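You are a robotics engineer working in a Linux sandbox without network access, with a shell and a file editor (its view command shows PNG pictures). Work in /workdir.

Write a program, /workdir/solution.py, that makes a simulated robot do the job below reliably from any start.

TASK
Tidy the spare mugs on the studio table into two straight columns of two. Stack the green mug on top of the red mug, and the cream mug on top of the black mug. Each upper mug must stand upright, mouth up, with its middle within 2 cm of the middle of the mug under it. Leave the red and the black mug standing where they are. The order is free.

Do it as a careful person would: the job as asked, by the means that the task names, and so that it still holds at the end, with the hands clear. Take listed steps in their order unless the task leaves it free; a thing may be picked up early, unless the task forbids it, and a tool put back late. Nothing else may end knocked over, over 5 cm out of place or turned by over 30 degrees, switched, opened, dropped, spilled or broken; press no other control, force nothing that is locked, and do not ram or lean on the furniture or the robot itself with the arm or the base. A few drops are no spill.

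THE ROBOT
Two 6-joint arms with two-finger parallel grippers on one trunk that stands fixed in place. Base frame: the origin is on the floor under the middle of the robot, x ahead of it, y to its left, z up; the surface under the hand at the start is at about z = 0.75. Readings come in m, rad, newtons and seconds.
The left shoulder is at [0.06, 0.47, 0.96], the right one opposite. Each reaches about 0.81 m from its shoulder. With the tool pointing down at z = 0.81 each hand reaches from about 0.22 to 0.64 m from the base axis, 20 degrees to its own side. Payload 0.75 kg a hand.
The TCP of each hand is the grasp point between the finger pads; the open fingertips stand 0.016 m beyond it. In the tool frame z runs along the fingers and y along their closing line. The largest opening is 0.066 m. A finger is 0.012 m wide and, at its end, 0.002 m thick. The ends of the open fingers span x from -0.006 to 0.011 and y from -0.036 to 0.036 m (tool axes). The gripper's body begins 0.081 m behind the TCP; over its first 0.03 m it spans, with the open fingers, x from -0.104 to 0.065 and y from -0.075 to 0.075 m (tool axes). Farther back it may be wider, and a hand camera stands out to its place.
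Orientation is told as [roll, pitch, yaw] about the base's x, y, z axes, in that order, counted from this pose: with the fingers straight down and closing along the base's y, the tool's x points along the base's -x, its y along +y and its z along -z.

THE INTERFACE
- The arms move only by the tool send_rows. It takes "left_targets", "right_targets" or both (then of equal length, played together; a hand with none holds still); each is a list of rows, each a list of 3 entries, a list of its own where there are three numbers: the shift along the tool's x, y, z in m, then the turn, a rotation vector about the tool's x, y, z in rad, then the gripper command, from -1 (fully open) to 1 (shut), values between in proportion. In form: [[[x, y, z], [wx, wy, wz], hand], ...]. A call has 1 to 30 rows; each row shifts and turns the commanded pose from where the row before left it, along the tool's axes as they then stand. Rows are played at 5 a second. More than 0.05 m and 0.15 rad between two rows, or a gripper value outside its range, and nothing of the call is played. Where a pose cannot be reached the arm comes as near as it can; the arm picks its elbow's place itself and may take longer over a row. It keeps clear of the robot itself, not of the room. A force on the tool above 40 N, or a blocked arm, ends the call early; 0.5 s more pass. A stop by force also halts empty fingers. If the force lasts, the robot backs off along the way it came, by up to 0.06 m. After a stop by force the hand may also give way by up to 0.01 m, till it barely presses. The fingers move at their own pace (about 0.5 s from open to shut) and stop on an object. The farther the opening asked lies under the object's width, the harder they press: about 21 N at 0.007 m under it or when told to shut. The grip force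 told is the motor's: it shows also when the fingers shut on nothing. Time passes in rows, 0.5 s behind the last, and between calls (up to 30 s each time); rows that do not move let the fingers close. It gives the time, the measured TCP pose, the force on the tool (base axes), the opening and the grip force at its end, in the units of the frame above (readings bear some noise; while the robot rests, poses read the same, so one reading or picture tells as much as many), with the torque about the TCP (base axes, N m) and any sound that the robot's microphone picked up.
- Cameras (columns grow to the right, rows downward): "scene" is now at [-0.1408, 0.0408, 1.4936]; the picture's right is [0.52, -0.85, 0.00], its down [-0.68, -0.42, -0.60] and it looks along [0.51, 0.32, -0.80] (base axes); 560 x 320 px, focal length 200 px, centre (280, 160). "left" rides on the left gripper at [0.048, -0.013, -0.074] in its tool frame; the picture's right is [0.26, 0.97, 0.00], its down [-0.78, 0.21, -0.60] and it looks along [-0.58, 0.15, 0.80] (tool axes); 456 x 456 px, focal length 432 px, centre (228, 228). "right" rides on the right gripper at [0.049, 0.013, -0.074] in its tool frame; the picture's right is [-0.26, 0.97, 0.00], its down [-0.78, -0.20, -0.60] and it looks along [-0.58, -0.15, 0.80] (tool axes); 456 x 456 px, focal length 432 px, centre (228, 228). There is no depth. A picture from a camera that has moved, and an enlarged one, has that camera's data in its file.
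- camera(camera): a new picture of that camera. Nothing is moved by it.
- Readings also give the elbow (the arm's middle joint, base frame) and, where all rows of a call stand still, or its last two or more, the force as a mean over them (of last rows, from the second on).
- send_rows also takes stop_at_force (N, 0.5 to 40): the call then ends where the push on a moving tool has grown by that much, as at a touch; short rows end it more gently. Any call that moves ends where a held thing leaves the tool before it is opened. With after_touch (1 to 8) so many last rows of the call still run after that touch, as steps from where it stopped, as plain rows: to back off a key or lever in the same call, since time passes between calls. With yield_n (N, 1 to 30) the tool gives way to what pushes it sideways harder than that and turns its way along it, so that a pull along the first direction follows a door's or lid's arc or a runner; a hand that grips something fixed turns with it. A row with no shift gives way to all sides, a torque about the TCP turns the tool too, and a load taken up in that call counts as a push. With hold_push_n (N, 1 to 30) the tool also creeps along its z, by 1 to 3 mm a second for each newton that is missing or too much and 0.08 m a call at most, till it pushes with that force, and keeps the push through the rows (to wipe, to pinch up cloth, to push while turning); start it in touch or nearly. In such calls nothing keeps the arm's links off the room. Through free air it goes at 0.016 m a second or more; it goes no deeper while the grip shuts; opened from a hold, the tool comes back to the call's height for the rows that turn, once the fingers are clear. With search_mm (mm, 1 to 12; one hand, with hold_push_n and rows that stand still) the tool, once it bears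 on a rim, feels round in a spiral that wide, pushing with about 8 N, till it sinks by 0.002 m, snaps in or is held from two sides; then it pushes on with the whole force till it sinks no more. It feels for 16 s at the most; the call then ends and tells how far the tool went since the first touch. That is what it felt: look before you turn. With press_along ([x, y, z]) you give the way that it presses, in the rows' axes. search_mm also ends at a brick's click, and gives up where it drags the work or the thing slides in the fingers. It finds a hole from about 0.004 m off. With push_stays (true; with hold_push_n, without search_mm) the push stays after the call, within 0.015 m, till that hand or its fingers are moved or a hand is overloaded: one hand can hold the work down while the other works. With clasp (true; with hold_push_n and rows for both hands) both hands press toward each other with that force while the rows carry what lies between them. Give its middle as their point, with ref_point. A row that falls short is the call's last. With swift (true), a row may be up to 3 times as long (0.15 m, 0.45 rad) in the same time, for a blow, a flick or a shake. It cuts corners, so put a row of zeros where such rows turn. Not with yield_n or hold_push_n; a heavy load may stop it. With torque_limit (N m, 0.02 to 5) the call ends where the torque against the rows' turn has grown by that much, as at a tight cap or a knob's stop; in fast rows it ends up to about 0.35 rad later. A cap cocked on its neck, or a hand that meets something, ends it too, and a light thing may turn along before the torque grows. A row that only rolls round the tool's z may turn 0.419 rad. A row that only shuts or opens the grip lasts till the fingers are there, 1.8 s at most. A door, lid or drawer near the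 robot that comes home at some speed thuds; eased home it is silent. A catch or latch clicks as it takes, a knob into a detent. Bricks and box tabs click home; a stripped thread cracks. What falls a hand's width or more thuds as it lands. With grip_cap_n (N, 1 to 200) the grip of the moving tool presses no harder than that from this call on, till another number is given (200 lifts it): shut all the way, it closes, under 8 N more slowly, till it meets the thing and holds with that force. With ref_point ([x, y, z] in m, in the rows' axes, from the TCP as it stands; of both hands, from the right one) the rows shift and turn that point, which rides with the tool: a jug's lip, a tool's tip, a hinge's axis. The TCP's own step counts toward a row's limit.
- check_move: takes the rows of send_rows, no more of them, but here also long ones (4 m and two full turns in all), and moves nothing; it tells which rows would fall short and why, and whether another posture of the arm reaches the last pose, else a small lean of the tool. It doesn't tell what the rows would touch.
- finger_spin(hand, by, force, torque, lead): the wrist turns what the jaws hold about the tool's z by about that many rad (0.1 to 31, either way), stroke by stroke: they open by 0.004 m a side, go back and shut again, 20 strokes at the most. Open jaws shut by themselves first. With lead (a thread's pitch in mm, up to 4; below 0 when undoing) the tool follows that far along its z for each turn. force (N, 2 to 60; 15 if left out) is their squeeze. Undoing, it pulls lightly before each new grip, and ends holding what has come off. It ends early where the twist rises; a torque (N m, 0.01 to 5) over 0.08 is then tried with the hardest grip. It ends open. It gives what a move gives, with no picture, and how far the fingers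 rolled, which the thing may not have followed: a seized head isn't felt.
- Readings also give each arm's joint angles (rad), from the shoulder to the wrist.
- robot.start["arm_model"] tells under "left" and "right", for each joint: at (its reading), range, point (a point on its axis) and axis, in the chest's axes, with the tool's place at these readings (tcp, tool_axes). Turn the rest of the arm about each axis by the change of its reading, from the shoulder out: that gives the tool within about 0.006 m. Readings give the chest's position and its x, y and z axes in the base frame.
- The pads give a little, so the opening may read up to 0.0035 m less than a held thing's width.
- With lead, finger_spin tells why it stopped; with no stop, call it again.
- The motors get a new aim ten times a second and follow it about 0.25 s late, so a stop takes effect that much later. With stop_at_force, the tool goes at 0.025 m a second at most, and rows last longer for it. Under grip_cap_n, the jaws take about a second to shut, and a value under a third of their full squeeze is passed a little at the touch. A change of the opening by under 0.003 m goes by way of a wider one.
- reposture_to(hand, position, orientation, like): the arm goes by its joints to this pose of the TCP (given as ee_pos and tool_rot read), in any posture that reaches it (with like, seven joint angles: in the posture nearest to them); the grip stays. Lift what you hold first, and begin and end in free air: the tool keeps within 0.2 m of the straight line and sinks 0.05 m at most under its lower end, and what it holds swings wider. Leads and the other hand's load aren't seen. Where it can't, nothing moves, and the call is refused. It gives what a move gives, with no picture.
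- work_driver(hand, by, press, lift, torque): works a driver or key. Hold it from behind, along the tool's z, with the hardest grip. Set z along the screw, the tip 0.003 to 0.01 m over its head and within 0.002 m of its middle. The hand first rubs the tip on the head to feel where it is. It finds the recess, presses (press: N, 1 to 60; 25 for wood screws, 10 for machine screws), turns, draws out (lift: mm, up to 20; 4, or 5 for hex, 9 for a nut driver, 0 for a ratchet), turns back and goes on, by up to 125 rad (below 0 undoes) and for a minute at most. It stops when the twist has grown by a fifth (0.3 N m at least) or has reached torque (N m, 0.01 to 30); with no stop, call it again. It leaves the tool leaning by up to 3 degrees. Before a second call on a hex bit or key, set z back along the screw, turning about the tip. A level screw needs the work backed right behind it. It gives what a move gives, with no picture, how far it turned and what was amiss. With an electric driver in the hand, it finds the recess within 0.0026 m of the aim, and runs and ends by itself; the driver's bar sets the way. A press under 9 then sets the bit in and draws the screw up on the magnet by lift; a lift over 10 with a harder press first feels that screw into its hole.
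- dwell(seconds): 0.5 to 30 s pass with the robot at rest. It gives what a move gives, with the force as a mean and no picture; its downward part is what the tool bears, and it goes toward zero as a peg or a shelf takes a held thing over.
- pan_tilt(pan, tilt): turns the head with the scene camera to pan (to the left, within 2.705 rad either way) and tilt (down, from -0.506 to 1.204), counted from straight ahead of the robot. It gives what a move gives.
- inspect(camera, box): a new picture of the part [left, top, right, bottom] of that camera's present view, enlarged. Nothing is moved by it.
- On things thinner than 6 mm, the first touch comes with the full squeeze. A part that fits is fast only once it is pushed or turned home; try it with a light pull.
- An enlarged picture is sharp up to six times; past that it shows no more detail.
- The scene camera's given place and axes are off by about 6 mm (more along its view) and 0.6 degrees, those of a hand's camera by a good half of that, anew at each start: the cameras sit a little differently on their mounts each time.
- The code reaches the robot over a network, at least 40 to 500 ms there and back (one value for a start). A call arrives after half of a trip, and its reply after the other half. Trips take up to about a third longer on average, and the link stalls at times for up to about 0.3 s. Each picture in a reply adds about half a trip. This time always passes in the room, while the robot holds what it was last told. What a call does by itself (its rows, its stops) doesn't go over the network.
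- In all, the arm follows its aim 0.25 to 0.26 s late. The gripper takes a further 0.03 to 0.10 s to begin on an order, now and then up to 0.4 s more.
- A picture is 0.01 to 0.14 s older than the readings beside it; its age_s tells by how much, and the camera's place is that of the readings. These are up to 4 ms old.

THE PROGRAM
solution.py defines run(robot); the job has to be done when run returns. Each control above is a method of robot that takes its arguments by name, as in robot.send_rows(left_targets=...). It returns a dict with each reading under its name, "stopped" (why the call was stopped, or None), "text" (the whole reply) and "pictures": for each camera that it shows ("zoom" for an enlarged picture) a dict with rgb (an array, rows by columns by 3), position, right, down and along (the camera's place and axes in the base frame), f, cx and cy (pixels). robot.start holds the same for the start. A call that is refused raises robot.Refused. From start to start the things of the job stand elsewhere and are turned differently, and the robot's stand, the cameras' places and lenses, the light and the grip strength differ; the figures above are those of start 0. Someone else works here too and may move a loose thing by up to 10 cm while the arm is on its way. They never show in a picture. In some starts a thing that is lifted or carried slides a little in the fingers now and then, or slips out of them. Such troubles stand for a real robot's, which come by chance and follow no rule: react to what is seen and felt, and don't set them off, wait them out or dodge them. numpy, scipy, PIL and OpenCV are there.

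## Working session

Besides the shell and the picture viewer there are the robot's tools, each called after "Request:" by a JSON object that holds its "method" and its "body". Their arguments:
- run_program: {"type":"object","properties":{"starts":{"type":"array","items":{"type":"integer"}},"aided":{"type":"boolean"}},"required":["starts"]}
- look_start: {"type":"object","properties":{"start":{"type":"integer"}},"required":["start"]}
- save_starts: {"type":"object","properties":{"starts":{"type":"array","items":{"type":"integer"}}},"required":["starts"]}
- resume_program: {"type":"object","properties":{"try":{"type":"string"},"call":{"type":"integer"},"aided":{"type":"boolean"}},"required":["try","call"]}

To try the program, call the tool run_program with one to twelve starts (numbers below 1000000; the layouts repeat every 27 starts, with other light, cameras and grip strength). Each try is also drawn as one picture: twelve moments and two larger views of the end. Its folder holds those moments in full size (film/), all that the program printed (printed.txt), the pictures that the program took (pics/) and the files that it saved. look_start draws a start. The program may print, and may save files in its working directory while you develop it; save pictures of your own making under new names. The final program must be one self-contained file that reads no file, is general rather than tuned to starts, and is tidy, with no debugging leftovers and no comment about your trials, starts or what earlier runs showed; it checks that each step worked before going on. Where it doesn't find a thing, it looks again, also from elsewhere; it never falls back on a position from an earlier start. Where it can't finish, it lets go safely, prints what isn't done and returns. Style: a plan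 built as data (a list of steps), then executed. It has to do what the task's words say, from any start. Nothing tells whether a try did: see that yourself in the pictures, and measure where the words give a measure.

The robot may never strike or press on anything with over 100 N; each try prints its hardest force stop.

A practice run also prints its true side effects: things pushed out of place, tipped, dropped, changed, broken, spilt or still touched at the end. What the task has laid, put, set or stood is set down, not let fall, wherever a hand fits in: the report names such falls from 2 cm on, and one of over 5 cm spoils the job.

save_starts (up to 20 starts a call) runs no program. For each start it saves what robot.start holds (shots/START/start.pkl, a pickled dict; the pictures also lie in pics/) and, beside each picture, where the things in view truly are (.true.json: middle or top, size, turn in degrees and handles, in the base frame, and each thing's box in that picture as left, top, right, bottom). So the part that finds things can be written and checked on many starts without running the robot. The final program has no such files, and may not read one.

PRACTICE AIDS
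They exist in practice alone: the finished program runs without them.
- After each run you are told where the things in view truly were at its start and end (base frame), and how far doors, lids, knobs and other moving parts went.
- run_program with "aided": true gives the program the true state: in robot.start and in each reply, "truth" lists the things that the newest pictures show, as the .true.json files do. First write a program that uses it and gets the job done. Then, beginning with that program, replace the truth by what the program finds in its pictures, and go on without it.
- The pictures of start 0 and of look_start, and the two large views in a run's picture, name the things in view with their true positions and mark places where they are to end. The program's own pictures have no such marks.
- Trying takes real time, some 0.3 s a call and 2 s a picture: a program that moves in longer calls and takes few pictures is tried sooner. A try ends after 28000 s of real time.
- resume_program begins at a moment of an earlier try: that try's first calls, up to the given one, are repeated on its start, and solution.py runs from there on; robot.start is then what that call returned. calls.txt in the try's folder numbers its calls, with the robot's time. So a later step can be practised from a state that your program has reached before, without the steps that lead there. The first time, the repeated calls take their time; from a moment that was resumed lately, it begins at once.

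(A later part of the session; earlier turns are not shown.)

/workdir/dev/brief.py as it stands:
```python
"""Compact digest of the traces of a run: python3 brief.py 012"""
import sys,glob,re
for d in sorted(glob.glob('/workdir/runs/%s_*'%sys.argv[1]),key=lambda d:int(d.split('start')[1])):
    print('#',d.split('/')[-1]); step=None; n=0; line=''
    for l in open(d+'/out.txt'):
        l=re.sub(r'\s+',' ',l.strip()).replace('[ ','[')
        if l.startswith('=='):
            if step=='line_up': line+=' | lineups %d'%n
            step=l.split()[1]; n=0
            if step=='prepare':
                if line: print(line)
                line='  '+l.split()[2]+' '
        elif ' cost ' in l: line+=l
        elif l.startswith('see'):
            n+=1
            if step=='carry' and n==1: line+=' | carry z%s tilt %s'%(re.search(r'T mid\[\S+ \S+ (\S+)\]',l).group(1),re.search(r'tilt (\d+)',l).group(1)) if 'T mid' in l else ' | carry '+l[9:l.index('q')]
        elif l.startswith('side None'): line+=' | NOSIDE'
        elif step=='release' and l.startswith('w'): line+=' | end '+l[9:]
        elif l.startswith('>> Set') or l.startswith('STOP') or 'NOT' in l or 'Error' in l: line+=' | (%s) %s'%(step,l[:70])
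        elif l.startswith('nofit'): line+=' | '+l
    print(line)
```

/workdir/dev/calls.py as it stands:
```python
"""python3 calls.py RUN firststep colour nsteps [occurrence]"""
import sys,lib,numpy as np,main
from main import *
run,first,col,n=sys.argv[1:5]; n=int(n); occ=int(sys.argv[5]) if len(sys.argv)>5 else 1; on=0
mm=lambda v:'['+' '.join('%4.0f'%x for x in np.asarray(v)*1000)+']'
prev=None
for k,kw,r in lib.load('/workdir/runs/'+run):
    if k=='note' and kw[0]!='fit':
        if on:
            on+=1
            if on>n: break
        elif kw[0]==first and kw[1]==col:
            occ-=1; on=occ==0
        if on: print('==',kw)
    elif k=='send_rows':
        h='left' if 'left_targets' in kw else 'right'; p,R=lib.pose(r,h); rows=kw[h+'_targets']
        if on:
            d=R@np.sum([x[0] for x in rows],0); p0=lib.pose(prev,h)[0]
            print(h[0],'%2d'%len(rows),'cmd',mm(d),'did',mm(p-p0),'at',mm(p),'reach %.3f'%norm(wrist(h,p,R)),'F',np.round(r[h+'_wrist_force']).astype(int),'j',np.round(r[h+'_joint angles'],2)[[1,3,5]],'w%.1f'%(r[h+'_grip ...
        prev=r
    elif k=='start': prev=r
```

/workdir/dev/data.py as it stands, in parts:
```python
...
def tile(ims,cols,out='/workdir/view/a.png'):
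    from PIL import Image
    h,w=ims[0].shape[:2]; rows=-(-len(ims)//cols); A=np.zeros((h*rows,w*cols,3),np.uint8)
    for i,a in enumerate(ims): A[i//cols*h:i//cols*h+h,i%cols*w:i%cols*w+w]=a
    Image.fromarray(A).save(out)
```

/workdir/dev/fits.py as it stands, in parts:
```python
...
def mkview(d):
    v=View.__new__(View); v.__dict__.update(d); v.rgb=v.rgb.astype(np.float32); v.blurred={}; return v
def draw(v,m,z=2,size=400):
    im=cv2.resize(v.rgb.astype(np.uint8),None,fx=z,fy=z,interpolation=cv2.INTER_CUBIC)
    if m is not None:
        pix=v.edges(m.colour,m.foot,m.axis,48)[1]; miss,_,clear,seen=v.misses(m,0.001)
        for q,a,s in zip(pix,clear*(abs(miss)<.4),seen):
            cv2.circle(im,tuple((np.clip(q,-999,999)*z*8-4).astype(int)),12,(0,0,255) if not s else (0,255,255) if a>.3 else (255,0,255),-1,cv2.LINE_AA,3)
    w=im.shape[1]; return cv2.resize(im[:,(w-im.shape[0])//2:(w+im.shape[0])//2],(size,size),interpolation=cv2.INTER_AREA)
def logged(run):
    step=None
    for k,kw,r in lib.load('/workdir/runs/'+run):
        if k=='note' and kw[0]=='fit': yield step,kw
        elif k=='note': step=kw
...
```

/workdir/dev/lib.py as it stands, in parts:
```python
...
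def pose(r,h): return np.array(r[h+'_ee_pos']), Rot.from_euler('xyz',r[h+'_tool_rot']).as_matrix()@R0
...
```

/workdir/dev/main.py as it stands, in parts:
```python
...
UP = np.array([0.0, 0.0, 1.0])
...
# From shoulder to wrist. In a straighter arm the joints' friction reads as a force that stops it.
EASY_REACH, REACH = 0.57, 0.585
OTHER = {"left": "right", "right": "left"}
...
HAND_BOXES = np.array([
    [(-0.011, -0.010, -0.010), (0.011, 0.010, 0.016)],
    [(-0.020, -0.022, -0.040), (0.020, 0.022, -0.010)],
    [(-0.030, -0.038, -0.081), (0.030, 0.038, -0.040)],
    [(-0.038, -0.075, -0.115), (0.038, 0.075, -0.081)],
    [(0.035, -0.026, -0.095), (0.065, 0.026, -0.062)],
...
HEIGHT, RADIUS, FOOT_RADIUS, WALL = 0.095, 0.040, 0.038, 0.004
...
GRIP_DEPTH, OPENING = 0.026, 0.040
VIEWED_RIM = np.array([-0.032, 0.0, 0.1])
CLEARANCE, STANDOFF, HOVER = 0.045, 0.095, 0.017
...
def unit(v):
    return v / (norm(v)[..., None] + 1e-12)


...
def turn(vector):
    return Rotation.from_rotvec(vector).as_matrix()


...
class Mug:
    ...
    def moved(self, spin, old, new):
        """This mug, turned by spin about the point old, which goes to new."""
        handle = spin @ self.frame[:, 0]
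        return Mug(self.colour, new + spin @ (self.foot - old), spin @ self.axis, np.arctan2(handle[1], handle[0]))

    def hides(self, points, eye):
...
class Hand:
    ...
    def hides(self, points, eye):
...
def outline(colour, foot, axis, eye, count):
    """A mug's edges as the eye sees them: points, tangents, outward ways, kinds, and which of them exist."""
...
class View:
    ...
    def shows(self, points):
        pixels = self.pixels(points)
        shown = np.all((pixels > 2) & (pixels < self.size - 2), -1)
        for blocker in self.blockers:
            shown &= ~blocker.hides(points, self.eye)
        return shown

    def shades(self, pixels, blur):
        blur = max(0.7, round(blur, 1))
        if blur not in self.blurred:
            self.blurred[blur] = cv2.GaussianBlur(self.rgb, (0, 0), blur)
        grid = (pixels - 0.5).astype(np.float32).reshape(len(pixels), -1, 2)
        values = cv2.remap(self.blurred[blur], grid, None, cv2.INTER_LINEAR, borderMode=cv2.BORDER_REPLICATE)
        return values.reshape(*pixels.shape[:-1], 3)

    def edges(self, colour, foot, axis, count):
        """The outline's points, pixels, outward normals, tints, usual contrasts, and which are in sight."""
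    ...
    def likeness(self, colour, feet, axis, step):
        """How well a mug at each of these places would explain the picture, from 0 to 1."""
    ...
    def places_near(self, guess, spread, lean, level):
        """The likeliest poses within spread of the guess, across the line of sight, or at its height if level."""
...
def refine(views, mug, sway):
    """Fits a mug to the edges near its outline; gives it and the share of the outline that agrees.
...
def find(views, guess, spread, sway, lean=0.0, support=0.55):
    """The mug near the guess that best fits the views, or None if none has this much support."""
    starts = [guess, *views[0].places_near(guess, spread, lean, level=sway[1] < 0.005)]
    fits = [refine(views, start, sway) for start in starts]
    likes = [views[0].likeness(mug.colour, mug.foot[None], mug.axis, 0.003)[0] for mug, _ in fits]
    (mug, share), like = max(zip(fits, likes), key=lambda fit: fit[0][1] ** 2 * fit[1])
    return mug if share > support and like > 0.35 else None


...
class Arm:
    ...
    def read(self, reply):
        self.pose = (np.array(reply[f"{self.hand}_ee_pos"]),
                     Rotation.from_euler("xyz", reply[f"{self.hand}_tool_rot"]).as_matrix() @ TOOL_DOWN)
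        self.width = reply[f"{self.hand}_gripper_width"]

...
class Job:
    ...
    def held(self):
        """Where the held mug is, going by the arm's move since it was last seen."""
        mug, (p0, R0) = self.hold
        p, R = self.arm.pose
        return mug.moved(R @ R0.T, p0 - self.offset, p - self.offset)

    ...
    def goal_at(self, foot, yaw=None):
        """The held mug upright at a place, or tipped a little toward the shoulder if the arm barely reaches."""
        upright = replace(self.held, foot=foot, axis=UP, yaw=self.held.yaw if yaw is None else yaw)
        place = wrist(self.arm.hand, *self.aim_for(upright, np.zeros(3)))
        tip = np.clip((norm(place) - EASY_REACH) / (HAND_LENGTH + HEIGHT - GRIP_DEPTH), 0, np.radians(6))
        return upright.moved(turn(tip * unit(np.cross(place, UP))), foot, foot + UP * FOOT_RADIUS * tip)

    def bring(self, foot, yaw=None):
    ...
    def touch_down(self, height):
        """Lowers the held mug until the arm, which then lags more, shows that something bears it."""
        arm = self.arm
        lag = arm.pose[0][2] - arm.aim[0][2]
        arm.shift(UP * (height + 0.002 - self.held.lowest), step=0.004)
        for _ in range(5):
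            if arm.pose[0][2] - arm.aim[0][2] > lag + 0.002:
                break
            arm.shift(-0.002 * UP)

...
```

View /workdir/view/a.png

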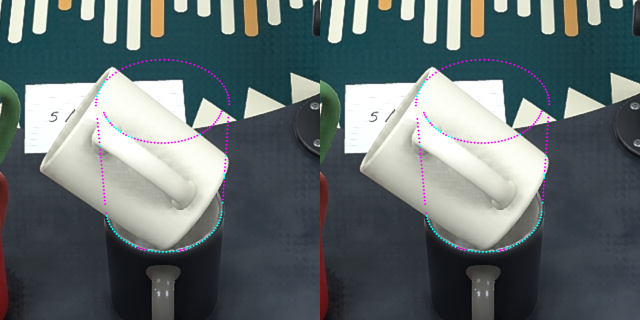

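Request:
{"method": "run_program", "body": {"starts": [24,22,14,16,4], "aided": true}}

```text
start 24: the program ran to its end; ended at 166 s after 125 calls; force stops 0; side effects: none; picture: runs/013_start24/film.png
truly, at the start (base frame, m): mug middle [0.445, 0.281, 0.797], turned -90.0 degrees; mug middle [0.454, 0.143, 0.797], turned -26.0 degrees; mug middle [0.388, -0.16, 0.797], turned -90.0 degrees; mug middle [0.43, 0.004, 0.797], turned -177.0 degrees; host boom swivel middle [0.614, -0.137, 0.847], turned to -0.0 degrees (shut 0.0, open 40.0); guest boom swivel middle [0.604, 0.221, 0.847], turned to -0.0 degrees (shut 0.0, open 40.0)
truly, at the end (base frame, m): mug middle [0.455, 0.146, 0.889], turned -15.0 degrees; mug middle [0.454, 0.143, 0.797], turned -26.0 degrees; mug middle [0.432, -0.006, 0.888], turned -145.0 degrees; mug middle [0.43, 0.004, 0.797], turned -177.0 degrees; guest fader middle [0.44, -0.585, 0.788], slid to 0.06 (shut 0.0, open 0.06); guest mute button middle [0.472, -0.585, 0.783], slid to -0.0 (shut 0.0, open 0.002); guest gain knob middle [0.513, -0.585, 0.789], turned to 135.0 degrees (shut 0.0, open 270.0); music fader middle [0.38, -0.685, 0.788], slid to 0.0 (shut 0.0, open 0.06); host gain knob middle [0.513, -0.635, 0.789], turned to 135.0 degrees (shut 0.0, open 270.0); dial middle [0.48, 0.68, 0.798], turned to 0.0 degrees (shut 0.0, open 355.0); kitchen timer middle [0.48, 0.68, 0.767], turned -80.0 degrees; highlighter middle [0.602, 0.469, 0.758], turned 8.0 degrees; memory card middle [0.591, -0.447, 0.751], turned -78.0 degrees; highlighter cap middle [0.596, 0.516, 0.759], turned 8.0 degrees; guest boom swivel middle [0.604, 0.221, 0.847], turned to -0.0 degrees (shut 0.0, open 40.0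); memory card middle [0.596, -0.402, 0.751], turned -98.0 degrees
truly, parts that move: host boom swivel turns from 0 (shut) to 40 (open) degrees: -0 at the start, -0 to -0 on the way, -0 at the end; guest boom swivel turns from 0 (shut) to 40 (open) degrees: -0 at the start, -0 to -0 on the way, -0 at the end; dial turns from 0 (shut) to 355 (open) degrees: 0 at the start, 0 to 0 on the way, 0 at the end; music fader slides from 0 (shut) to 60 (open) mm: 0 at the start, 0 to 0 on the way, 0 at the end; headphone volume knob turns from 0 (shut) to 270 (open) degrees: 135 at the start, 135 to 135 on the way, 135 at the end; guest fader slides from 0 (shut) to 60 (open) mm: 60 at the start, 60 to 60 on the way, 60 at the end; guest mute button slides from 0 (shut) to 2 (open) mm: -0 at the start, -0 to -0 on the way, -0 at the end; host fader slides from 0 (shut) to 60 (open) mm: 60 at the start, 60 to 60 on the way, 60 at the end
Setback: the green mug is no longer at the fingers.
green on red: done
cream on black: done

start 22: the program ran to its end; ended at 204 s after 137 calls; force stops 0; side effects: none; picture: runs/013_start22/film.png
truly, at the start (base frame, m): mug middle [0.566, 0.311, 0.797], turned -90.0 degrees; mug middle [0.442, 0.145, 0.797], turned 155.0 degrees; mug middle [0.541, -0.312, 0.797], turned -90.0 degrees; mug middle [0.506, -0.074, 0.797], turned 83.0 degrees; host boom swivel middle [0.714, -0.137, 0.847], turned to -0.0 degrees (shut 0.0, open 40.0); guest boom swivel middle [0.704, 0.221, 0.847], turned to -0.0 degrees (shut 0.0, open 40.0)
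truly, at the end (base frame, m): mug middle [0.444, 0.149, 0.889], turned 141.0 degrees; mug middle [0.442, 0.145, 0.797], turned 155.0 degrees; mug middle [0.511, -0.076, 0.889], turned 66.0 degrees; mug middle [0.506, -0.074, 0.797], turned 83.0 degrees; guest fader middle [0.54, -0.585, 0.788], slid to 0.06 (shut 0.0, open 0.06); music fader middle [0.48, -0.685, 0.788], slid to 0.0 (shut 0.0, open 0.06); host fader middle [0.54, -0.635, 0.788], slid to 0.06 (shut 0.0, open 0.06); guest mute button middle [0.572, -0.585, 0.783], slid to -0.0 (shut 0.0, open 0.002); host mute button middle [0.572, -0.635, 0.783], slid to -0.0 (shut 0.0, open 0.002); guest gain knob middle [0.613, -0.585, 0.789], turned to 135.0 degrees (shut 0.0, open 270.0); record button middle [0.483, -0.735, 0.783], slid to -0.0 (shut 0.0, open 0.002); dial middle [0.58, 0.68, 0.798], turned to 0.0 degrees (shut 0.0, open 355.0); host gain knob middle [0.613, -0.635, 0.789], turned to 135.0 degrees (shut 0.0, open 270.0); jingle button middle [0.572, -0.685, 0.783], slid to -0.0 (shut 0.0, open 0.002)
truly, parts that move: host boom swivel turns from 0 (shut) to 40 (open) degrees: -0 at the start, -0 to -0 on the way, -0 at the end; guest boom swivel turns from 0 (shut) to 40 (open) degrees: -0 at the start, -0 to -0 on the way, -0 at the end; dial turns from 0 (shut) to 355 (open) degrees: 0 at the start, 0 to 0 on the way, 0 at the end; guest fader slides from 0 (shut) to 60 (open) mm: 60 at the start, 60 to 60 on the way, 60 at the end; host fader slides from 0 (shut) to 60 (open) mm: 60 at the start, 60 to 60 on the way, 60 at the end; guest mute button slides from 0 (shut) to 2 (open) mm: -0 at the start, -0 to -0 on the way, -0 at the end; host mute button slides from 0 (shut) to 2 (open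) mm: -0 at the start, -0 to -0 on the way, -0 at the end; guest gain knob turns from 0 (shut) to 270 (open) degrees: 135 at the start, 135 to 135 on the way, 135 at the end
Setback: the held cream mug cannot be made out.
green on red: done
cream on black: done

start 14: the program ran to its end; ended at 153 s after 117 calls; force stops 0; side effects: none; picture: runs/013_start14/film.png
truly, at the start (base frame, m): mug middle [0.289, 0.208, 0.797], turned -90.0 degrees; mug middle [0.339, -0.042, 0.797], turned 161.0 degrees; mug middle [0.231, -0.255, 0.797], turned -90.0 degrees; mug middle [0.345, -0.191, 0.797], turned -110.0 degrees; guest boom swivel middle [0.454, 0.121, 0.847], turned to -0.0 degrees (shut 0.0, open 40.0); host boom swivel middle [0.464, -0.237, 0.847], turned to -0.0 degrees (shut 0.0, open 40.0); binder clip middle [0.46, -0.34, 0.758], turned -70.0 degrees; index card middle [0.48, -0.05, 0.75], its own corners [[0.439, 0.011, 0.75], [0.445, -0.115, 0.75], [0.521, -0.112, 0.75], [0.515, 0.015, 0.75]], 100% lying open; sticky notes middle [0.48, 0.235, 0.755], turned -84.0 degrees; host boom arm middle [0.716, -0.255, 0.939], turned to -0.0 degrees (shut 0.0, open 45.0); pen middle [0.53, -0.41, 0.755], turned -86.0 degrees; memory card middle [0.446, -0.502, 0.751], turned -98.0 degrees; highlighter middle [0.452, 0.369, 0.758], turned 8.0 degrees
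truly, at the end (base frame, m): mug middle [0.337, -0.049, 0.888], turned -175.0 degrees; mug middle [0.339, -0.042, 0.797], turned 161.0 degrees; mug middle [0.343, -0.19, 0.889], turned -116.0 degrees; mug middle [0.345, -0.191, 0.797], turned -110.0 degrees; dial middle [0.33, 0.58, 0.798], turned to 0.0 degrees (shut 0.0, open 355.0); kitchen timer middle [0.33, 0.58, 0.767], turned -80.0 degrees; highlighter cap middle [0.446, 0.416, 0.759], turned 8.0 degrees; sponge middle [0.46, 0.5, 0.766]; host boom swivel middle [0.464, -0.237, 0.847], turned to -0.0 degrees (shut 0.0, open 40.0); highlighter middle [0.452, 0.369, 0.758], turned 8.0 degrees; memory card middle [0.446, -0.502, 0.751], turned -98.0 degrees; binder clip middle [0.46, -0.34, 0.758], turned -70.0 degrees; memory card middle [0.441, -0.547, 0.751], turned -78.0 degrees; marker pen cap middle [0.515, 0.407, 0.759], turned -5.0 degrees; guest fader middle [0.29, -0.685, 0.788], slid to 0.06 (shut 0.0, open 0.06); guest gain knob middle [0.363, -0.685, 0.789], turned to 135.0 degrees (shut 0.0, open 270.0)
truly, parts that move: guest boom swivel turns from 0 (shut) to 40 (open) degrees: -0 at the start, -0 to -0 on the way, -0 at the end; host boom swivel turns from 0 (shut) to 40 (open) degrees: -0 at the start, -0 to -0 on the way, -0 at the end; host boom arm turns from 0 (shut) to 45 (open) degrees: -0 at the start, -0 to -0 on the way, -0 at the end; dial turns from 0 (shut) to 355 (open) degrees: 0 at the start, 0 to 0 on the way, 0 at the end; guest gain knob turns from 0 (shut) to 270 (open) degrees: 135 at the start, 135 to 135 on the way, 135 at the end; guest fader slides from 0 (shut) to 60 (open) mm: 60 at the start, 60 to 60 on the way, 60 at the end; guest mute button slides from 0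 (shut) to 2 (open) mm: -0 at the start, -0 to -0 on the way, -0 at the end; host gain knob turns from 0 (shut) to 270 (open) degrees: 135 at the start, 135 to 135 on the way, 135 at the end
Setback: the green mug is no longer at the fingers.
green on red: done
cream on black: done

start 16: the program ran to its end; ended at 130 s after 95 calls; force stops 0; side effects: none; picture: runs/013_start16/film.png
truly, at the start (base frame, m): mug middle [0.427, 0.263, 0.797], turned -90.0 degrees; mug middle [0.28, -0.002, 0.797], turned 41.0 degrees; mug middle [0.375, -0.288, 0.797], turned -90.0 degrees; mug middle [0.364, -0.144, 0.797], turned 97.0 degrees; host boom swivel middle [0.514, -0.237, 0.847], turned to -0.0 degrees (shut 0.0, open 40.0); guest boom swivel middle [0.504, 0.121, 0.847], turned to -0.0 degrees (shut 0.0, open 40.0); binder clip middle [0.51, -0.34, 0.758], turned -70.0 degrees; index card middle [0.53, -0.05, 0.75], its own corners [[0.489, 0.011, 0.75], [0.495, -0.115, 0.75], [0.571, -0.111, 0.75], [0.565, 0.015, 0.75]], 100% lying open; sticky notes middle [0.53, 0.235, 0.755], turned -84.0 degrees
truly, at the end (base frame, m): mug middle [0.279, 0.0, 0.889], turned 52.0 degrees; mug middle [0.28, -0.002, 0.797], turned 41.0 degrees; mug middle [0.368, -0.144, 0.889], turned 84.0 degrees; mug middle [0.364, -0.144, 0.797], turned 97.0 degrees; dial middle [0.38, 0.58, 0.798], turned to 0.0 degrees (shut 0.0, open 355.0); kitchen timer middle [0.38, 0.58, 0.767], turned -80.0 degrees; highlighter cap middle [0.496, 0.416, 0.759], turned 8.0 degrees; host boom swivel middle [0.514, -0.237, 0.847], turned to -0.0 degrees (shut 0.0, open 40.0); sponge middle [0.51, 0.5, 0.766]; memory card middle [0.496, -0.502, 0.751], turned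 -98.0 degrees; highlighter middle [0.502, 0.369, 0.758], turned 8.0 degrees; binder clip middle [0.51, -0.34, 0.758], turned -70.0 degrees; memory card middle [0.491, -0.547, 0.751], turned -78.0 degrees; guest gain knob middle [0.413, -0.685, 0.789], turned to 135.0 degrees (shut 0.0, open 270.0); mug middle [0.31, 0.73, 0.797], turned 110.0 degrees; marker pen middle [0.56, 0.36, 0.758], turned -5.0 degrees
truly, parts that move: host boom swivel turns from 0 (shut) to 40 (open) degrees: -0 at the start, -0 to -0 on the way, -0 at the end; guest boom swivel turns from 0 (shut) to 40 (open) degrees: -0 at the start, -0 to -0 on the way, -0 at the end; dial turns from 0 (shut) to 355 (open) degrees: 0 at the start, 0 to 0 on the way, 0 at the end; guest gain knob turns from 0 (shut) to 270 (open) degrees: 135 at the start, 135 to 135 on the way, 135 at the end; guest boom arm turns from 0 (shut) to 45 (open) degrees: -0 at the start, -0 to -0 on the way, -0 at the end; host boom arm turns from 0 (shut) to 45 (open) degrees: -0 at the start, -0 to -0 on the way, -0 at the end; guest fader slides from 0 (shut) to 60 (open) mm: 60 at the start, 60 to 60 on the way, 60 at the end; guest mute button slides from 0 (shut) to 2 (open) mm: -0 at the start, -0 to -0 on the way, -0 at the end
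green on red: done
cream on black: done

start 4: the program ran to its end; ended at 236 s after 125 calls; force stops 0; side effects: none; picture: runs/013_start4/film.png
truly, at the start (base frame, m): mug middle [0.412, 0.257, 0.797], turned -90.0 degrees; mug middle [0.391, 0.081, 0.797], turned 32.0 degrees; mug middle [0.41, -0.363, 0.797], turned -90.0 degrees; mug middle [0.266, -0.136, 0.797], turned 153.0 degrees; host boom swivel middle [0.514, -0.187, 0.847], turned to -0.0 degrees (shut 0.0, open 40.0); guest boom swivel middle [0.504, 0.171, 0.847], turned to -0.0 degrees (shut 0.0, open 40.0); binder clip middle [0.51, -0.29, 0.758], turned -70.0 degrees; index card middle [0.53, 0.0, 0.75], its own corners [[0.489, 0.061, 0.75], [0.495, -0.066, 0.75], [0.571, -0.062, 0.75], [0.565, 0.065, 0.75]], 100% lying open; pen middle [0.58, -0.36, 0.755], turned -86.0 degrees; memory card middle [0.496, -0.452, 0.751], turned -98.0 degrees; sticky notes middle [0.53, 0.285, 0.755], turned -84.0 degrees; memory card middle [0.491, -0.497, 0.751], turned -78.0 degrees; host boom arm middle [0.766, -0.205, 0.939], turned to -0.0 degrees (shut 0.0, open 45.0); highlighter middle [0.502, 0.419, 0.758], turned 8.0 degrees
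truly, at the end (base frame, m): mug middle [0.408, 0.316, 0.797], turned -91.0 degrees; mug middle [0.391, 0.081, 0.797], turned 32.0 degrees; mug middle [0.266, -0.135, 0.889], turned 151.0 degrees; mug middle [0.266, -0.136, 0.797], turned 153.0 degrees; dial middle [0.38, 0.63, 0.798], turned to 0.0 degrees (shut 0.0, open 355.0); guest fader middle [0.34, -0.635, 0.788], slid to 0.06 (shut 0.0, open 0.06); guest mute button middle [0.372, -0.635, 0.783], slid to -0.0 (shut 0.0, open 0.002); guest gain knob middle [0.413, -0.635, 0.789], turned to 135.0 degrees (shut 0.0, open 270.0); highlighter cap middle [0.496, 0.466, 0.759], turned 8.0 degrees; highlighter middle [0.502, 0.419, 0.758], turned 8.0 degrees; memory card middle [0.496, -0.452, 0.751], turned -98.0 degrees; kitchen timer middle [0.38, 0.63, 0.767], turned -80.0 degrees; memory card middle [0.491, -0.497, 0.751], turned -78.0 degrees; sponge middle [0.51, 0.55, 0.766]; host gain knob middle [0.413, -0.685, 0.789], turned to 135.0 degrees (shut 0.0, open 270.0); binder clip middle [0.51, -0.29, 0.758], turned -70.0 degrees
truly, parts that move: host boom swivel turns from 0 (shut) to 40 (open) degrees: -0 at the start, -0 to -0 on the way, -0 at the end; guest boom swivel turns from 0 (shut) to 40 (open) degrees: -0 at the start, -0 to -0 on the way, -0 at the end; host boom arm turns from 0 (shut) to 45 (open) degrees: -0 at the start, -0 to -0 on the way, -0 at the end; dial turns from 0 (shut) to 355 (open) degrees: 0 at the start, 0 to 0 on the way, 0 at the end; host fader slides from 0 (shut) to 60 (open) mm: 60 at the start, 60 to 60 on the way, 60 at the end; guest gain knob turns from 0 (shut) to 270 (open) degrees: 135 at the start, 135 to 135 on the way, 135 at the end; guest boom arm turns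 from 0 (shut) to 45 (open) degrees: -0 at the start, -0 to -0 on the way, -0 at the end; music fader slides from 0 (shut) to 60 (open) mm: 0 at the start, 0 to 0 on the way, 0 at the end
Setback: the green mug is not where it was.
Setback: the green mug is not where it was.
Setback: the green mug is not where it was.
Setback: the green mug is no longer at the fingers.
Setback: the green mug is not where it was.
Setback: the green mug is not where it was.
green on red: NOT done
cream on black: done
```

```bash
cd /workdir; python3 dev/brief.py 013 | sed 's/ | nofit [a-z]* \[0\.[67][0-9]* *0\.[0-9]* *\]//g' | cut -c1-330
```

```text
# 013_start4
  green left cost 1.3 spot -90 lean 0 twist 0 | nofit green [0.98 0.26] | (approach) >> Setback: the green mug is not where it was.
  cream right cost 0.3 spot -100 lean 0 twist 0 | carry z59.5 tilt 7 | lineups 2 | end T mid[-0.3 0.4 0.5] tilt 1
  green left cost 1.7 spot -90 lean 0 twist 0 | nofit green [0.98 0.23] | (approach) >> Setback: the green mug is not where it was.
  green left cost 2.1 spot -90 lean 0 twist 0 | nofit green [0.98 0.23] | (approach) >> Setback: the green mug is not where it was.
  green left cost 2.2 spot -60 lean 0 twist 10 | (grip) >> Setback: the green mug is no longer at the fingers. | nofit green [0.05 0.08] | nofit green [0.25 0.01] | nofit green [0.23 0.01]
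  green left cost 2.4 spot -120 lean 0 twist 10 | nofit green [1. 0.27] | (approach) >> Setback: the green mug is not where it was.
  green left cost 2.6 spot -90 lean 0 twist 0 | nofit green [0.98 0.26] | (approach) >> Setback: the green mug is not where it was. | (approach) >> green on red: NOT done
# 013_start14
  green left cost 2.7 spot -130 lean -15 twist 10 | (grip) >> Setback: the green mug is no longer at the fingers. | nofit green [0.02 0.03] | nofit green [0.11 0.01] | nofit green [0.25 0.01]
  cream right cost 1.0 spot 160 lean 0 twist 0 | carry z56.5 tilt 4 | lineups 3 | end T mid[-0.2 0.2 0.5] tilt 1
  green left cost 3.5 spot -150 lean -15 twist 20 | carry z61.5 tilt 6 | lineups 2 | end T mid[-1.0 0.8 -0.5] tilt 4
# 013_start16
  green left cost 1.7 spot -90 lean 5 twist 10 | carry z68.5 tilt 5 | lineups 2 | end T mid[1.6 -0.5 0.5] tilt 2
  cream right cost 0.1 spot -90 lean 0 twist 0 | carry z60.5 tilt 2 | lineups 2 | end T mid[-0.3 -0.0 0.5] tilt 0
# 013_start22
  green left cost 0.6 spot -90 lean 0 twist 0 | carry z75.5 tilt 7 | lineups 1 | end T mid[-0.4 0.1 0.5] tilt 1
  cream right cost 3.8 spot 160 lean -10 twist -20 | carry z77.5 tilt 9 | lineups 3 | nofit cream [0.93 0.18] | nofit cream [0.93 0.18] | nofit cream [0.55 0.18] | (set_down) >> Setback: the held cream mug cannot be made out.
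  cream right cost 3.9 spot -160 lean 5 twist -10 | carry z51.5 tilt 6 | lineups 1 | end T mid[-0.4 -0.5 0.5] tilt 1
# 013_start24
  green left cost 1.6 spot 160 lean 0 twist -10 | (grip) >> Setback: the green mug is no longer at the fingers. | nofit green [0.04 0.01] | nofit green [0.12 0.05] | nofit green [0.16 0.11]
  cream right cost 7.4 spot 70 lean -15 twist 30 | carry z66.5 tilt 6 | lineups 3 | end T mid[-1.4 -0.2 -0.5] tilt 5
  green left cost 1.8 spot -90 lean 0 twist 10 | carry z69.5 tilt 2 | lineups 2 | end T mid[-0.3 -0.4 0.5] tilt 1
```

```bash
cd /workdir/dev; cat > t9.py <<'E'
from fits import *
ims=[]
for run,col,st in (('013_start4','green','approach'),('013_start22','cream','set_down')):
  for step,kw in logged(run):
    if step and step[0]==st and kw[1]==col and kw[2] is None:
        vs=[mkview(d) for d in kw[4]]; g=kw[5]; sw=kw[6][1]
        m,sh=max((refine(vs,s,sw) for s in [g,*vs[0].places_near(g,kw[6][0],0,False)]),key=lambda f:f[1]); v=vs[0]
        points,pixels,normals,tints,usual,seen=v.edges(col,m.foot[None],m.axis,14)
        wall=points[:,16:26]-m.axis*0.02; mouth=(points[:,2:12]+m.top)/2
        print(sh,v.likeness(col,m.foot[None],m.axis,.003),'white',np.median(v.shades(v.pixels(mouth),1)[...,1]),v.shades(v.pixels(wall),1)[0,::2].round().tolist(),v.shows(wall).sum(),seen.sum())
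        ims.append(draw(v,m,size=400)); break
tile(ims,2)
E
python3 t9.py; sed -n '/line_up cream/,/verify/p' ../runs/013_start24/out.txt | grep -v nofit | cut -c1-190; sed -n '/line_up green/,$p' ../runs/013_start14/out.txt | grep -v nofit | cut -c1-190
```

```text
0.9814814814814815 [0.2634] white 164.30043 [[67.0, 66.0, 56.0], [84.0, 82.0, 69.0], [80.0, 78.0, 68.0], [107.0, 105.0, 93.0], [104.0, 104.0, 92.0]] 0 16
0.9344690849855289 [0.1814] white 35.838676 [[201.0, 191.0, 165.0], [197.0, 187.0, 161.0], [194.0, 184.0, 158.0], [161.0, 154.0, 131.0], [50.0, 47.0, 41.0]] 3 7
== line_up cream black t=63
   see foot [   3.5    2.1   17.8] ax [-5.  -1.9] q0.72 mid [  -0.6    0.5   17.6] T mid[  -0.6    1.1   16.5] tilt 5 lag [  -0.3    0.8    4.8] F [2. 4. 5.] r0.570
   see foot [   0.0   -1.4   15.0] ax [-2.4 -2.7] q0.73 mid [  -2.0   -3.6   15.0] T mid[  -2.4   -3.2   14.5] tilt 3 lag [  -0.0   -0.4    0.6] F [6. 8. 4.] r0.569
   see foot [  -0.2    0.5   22.0] ax [-2.5 -3. ] q0.71 mid [  -2.3   -1.9   21.9] T mid[  -2.4   -1.2   21.5] tilt 4 lag [  -0.2   -0.1    2.9] F [3. 4. 3.] r0.572
== set_down cream black t=78
   see foot [   0.2    1.0    7.3] ax [-2.6 -3. ] q0.75 mid [  -2.0   -1.5    7.2] T mid[  -2.6   -0.9    6.5] tilt 4 lag [   0.2    0.3    5.2] F [4. 4. 4.] r0.567
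   see foot [   0.8    1.3   20.0] ax [-2.7 -3.4] q0.72 mid [  -1.4   -1.4   19.9] T mid[  -1.4   -1.2   18.5] tilt 4 lag [  -0.3    0.0    4.9] F [4. 4. 5.] r0.570
   see foot [  -0.1    0.2   17.3] ax [-2.6 -2.9] q0.70 mid [  -2.2   -2.2   17.2] T mid[  -2.4   -2.2   16.5] tilt 4 lag [  -0.6    0.5    2.6] F [4. 6. 4.] r0.570
   see foot [   0.2    0.4    7.0] ax [-2.8 -2.9] q0.74 mid [  -2.1   -2.1    6.9] T mid[  -2.6   -0.9    5.5] tilt 4 lag [  -0.2    0.4    4.7] F [3. 4. 5.] r0.566
== release cream black t=98
   w 0.0398 T mid[  -1.4   -0.2   -0.5] tilt 5
== verify cream black t=102
== line_up green red t=122
   see foot [   1.2    0.4   19.6] ax [-2.6  3. ] q0.80 mid [  -0.9    2.9   19.5] T mid[  -1.0    2.4   19.5] tilt 4 lag [   0.6   -0.0    4.1] F [ 4. -5.  5.] r0.570
   see foot [   0.0   -0.8   19.4] ax [-1.9  3.2] q0.80 mid [  -1.6    1.9   19.3] T mid[  -2.0    1.4   19.5] tilt 4 lag [   0.5   -0.7    4.0] F [ 2. -3.  3.] r0.571
== set_down green red t=133
   see foot [   0.2   -2.2   -0.1] ax [-2.   3.8] q0.79 mid [  -1.5    0.9   -0.3] T mid[  -1.0    0.8   -0.5] tilt 4 lag [   0.3   -1.2    7.4] F [ 3. -5.  6.] r0.565
== release green red t=139
   w 0.0393 T mid[  -1.0    0.8   -0.5] tilt 4
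== verify green red t=143
   survey green [   1.3   -2.0    0.3] tilt 4.4 yaws -175 160 T mid[  -1.0    0.8   -0.5] tilt 4 -175.0 161.0
   survey cream [   1.4   -0.2   -1.0] tilt 0.3 yaws -115 -107 T mid[  -0.2    0.2    0.5] tilt 1 -116.0 -110.0
>> green on red: done
>> cream on black: done
```

View /workdir/view/a.png

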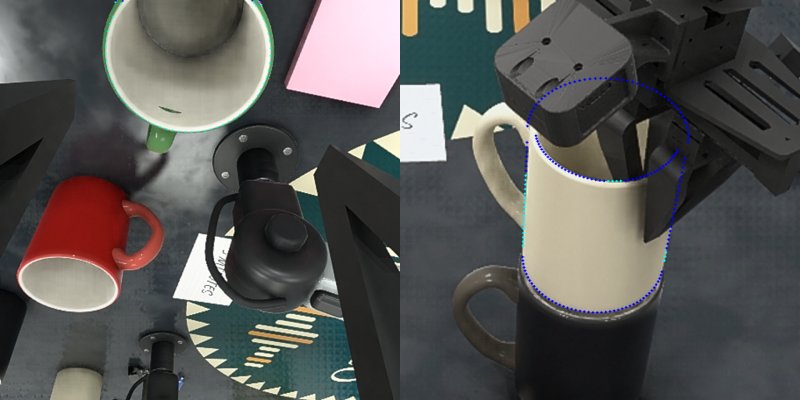

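```bash
cd /workdir/dev; grep -h "offset" ../runs/013_start4/out.txt; python3 calls.py 013_start4 prepare green 2 | head -8 | cut -c1-150; grep -h "offset" ../runs/01[123]*/out.txt | sed 's/[][]/ /g' | awk '{o=sqrt($2^2+$3^2); s=sqrt($6^2+$7^2); printf "%.0f/%.1f ",o,s}'; echo; cat > t9.py <<'E'
from fits import *
for step,kw in logged('013_start22'):
    if step and step[0]=='set_down' and kw[1]=='cream' and kw[2] is None:
        v=mkview(kw[4][0]); g=kw[5]; pts=outline('cream',g.foot,g.axis,v.eye,12)[0]
        B=main.HAND_BOXES.copy()
        for i in range(len(B)):
            main.HAND_BOXES=B[i:i+1]; print(i,''.join('#' if x else '.' for x in v.blockers[0].hides(pts,v.eye)))
        print('L',''.join('#' if x else '.' for x in v.blockers[1].hides(pts,v.eye))); break
E
python3 t9.py
```

```text
   offset [   0.7    4.2   -0.5] skew [ 1.5 -3.2]
   offset [  -0.6   14.1   -1.3] skew [ 1.6 -5.3]
== ('prepare', 'green', 'red')
r 21 cmd [-104   91    3] did [ -11  148  -10] at [ 310 -291 1047] reach 0.383 F [-11  -4  -8] j [-0.28  1.97  1.34] w65.9 
== ('approach', 'green', 'red')
l 18 cmd [ -36 -148  -29] did [  88 -135  -23] at [ 409  303 1032] reach 0.473 F [-11   6  -5] j [0.09 1.55 1.5 ] w66.0 
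l  6 cmd [   1   -1  -85] did [   5   -3  -81] at [ 414  300  951] reach 0.434 F [ 1 -1  6] j [0.16 1.74 1.23] w66.0 
l  7 cmd [   2   -0   85] did [  -1    0   68] at [ 413  300 1019] reach 0.473 F [ 0  0 -8] j [0.13 1.54 1.49] w66.0 
l 18 cmd [-150   24   31] did [ -91  139   36] at [ 322  439 1055] reach 0.397 F [12 -1  4] j [-0.31  1.91  1.55] w66.0 
r 21 cmd [ -86 -101   40] did [   7 -149   10] at [ 317 -439 1059] reach 0.395 F [-12  -1 -10] j [-0.33  1.92  1.55] w65.9 
2/1.6 6/1.3 7/1.2 7/1.2 7/2.0 8/0.5 9/2.3 7/1.3 4/1.3 2/1.7 3/2.2 9/4.5 9/2.5 9/2.6 9/2.6 9/2.6 8/2.5 9/2.6 9/2.4 9/2.6 5/0.7 10/2.4 12/3.8 2/2.0 13/4.4 13/4.4 8/1.2 4/2.2 11/3.5 5/2.3 5/1.2 12/3.1 9/2.6 3/2.0 2/1.9 4/0.7 10/2.3 5/0.6 4/3.5 14/5.5 
0 ...........................................###..
1 #..................#####...................#####
2 #######.............####.....................###
3 #######.........................................
4 ................................................
5 ..################..................##..........
6 ................................................
L ........................############............
```

```bash
cd /workdir/dev; python3 - <<'E'
s=open('main.py').read()
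def rep(a,b,n=1):
    global s
    assert s.count(a)==n,(s.count(a),a)
    s=s.replace(a,b)
rep("like > 0.35","like > 0.12")
rep("np.array([-0.032, 0.0, 0.1])","np.array([-0.042, 0.0, 0.1])")
rep("EASY_REACH, REACH = 0.57, 0.585","EASY_REACH, REACH = 0.577, 0.586")
rep('''        """The held mug upright at a place, or tipped a little toward the shoulder if the arm barely reaches."""
''','''        """The held mug upright at a place, or tipped a little toward the shoulder if the arm barely reaches.

        Tipped, it stands out a little, so that its low edge lands on the rim and not in the mouth.
        """
''')
rep('''        return upright.moved(turn(tip * unit(np.cross(place, UP))), foot, foot + UP * FOOT_RADIUS * tip)
''','''        pivot = foot - 0.025 * UP
        return upright.moved(turn(tip * unit(np.cross(place, UP))), pivot, pivot + UP * FOOT_RADIUS * tip)
''')
rep('''        for _ in range(5):
            if arm.pose[0][2] - arm.aim[0][2] > lag + 0.002:
                break
''','''        for _ in range(8):
            if arm.pose[0][2] - arm.aim[0][2] > lag + (0.002 if self.held.lowest < height + 0.0015 else 0.006):
                break
''')
open('main.py','w').write(s)
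E
cat > brief.sh <<'E'
python3 /workdir/dev/brief.py $1 | sed 's/ | nofit [a-z]* \[0\.[67][0-9]* *0\.[0-9]* *\]//g; s/ | nofit [a-z]* \[0\.[0-3][0-9]* *0\.[01]*[0-9]* *\]//g; s/ cost / c/; s/T mid//; s/>> Setback: //' | cut -c1-300
E
chmod +x brief.sh
```

```text
(no output)
```

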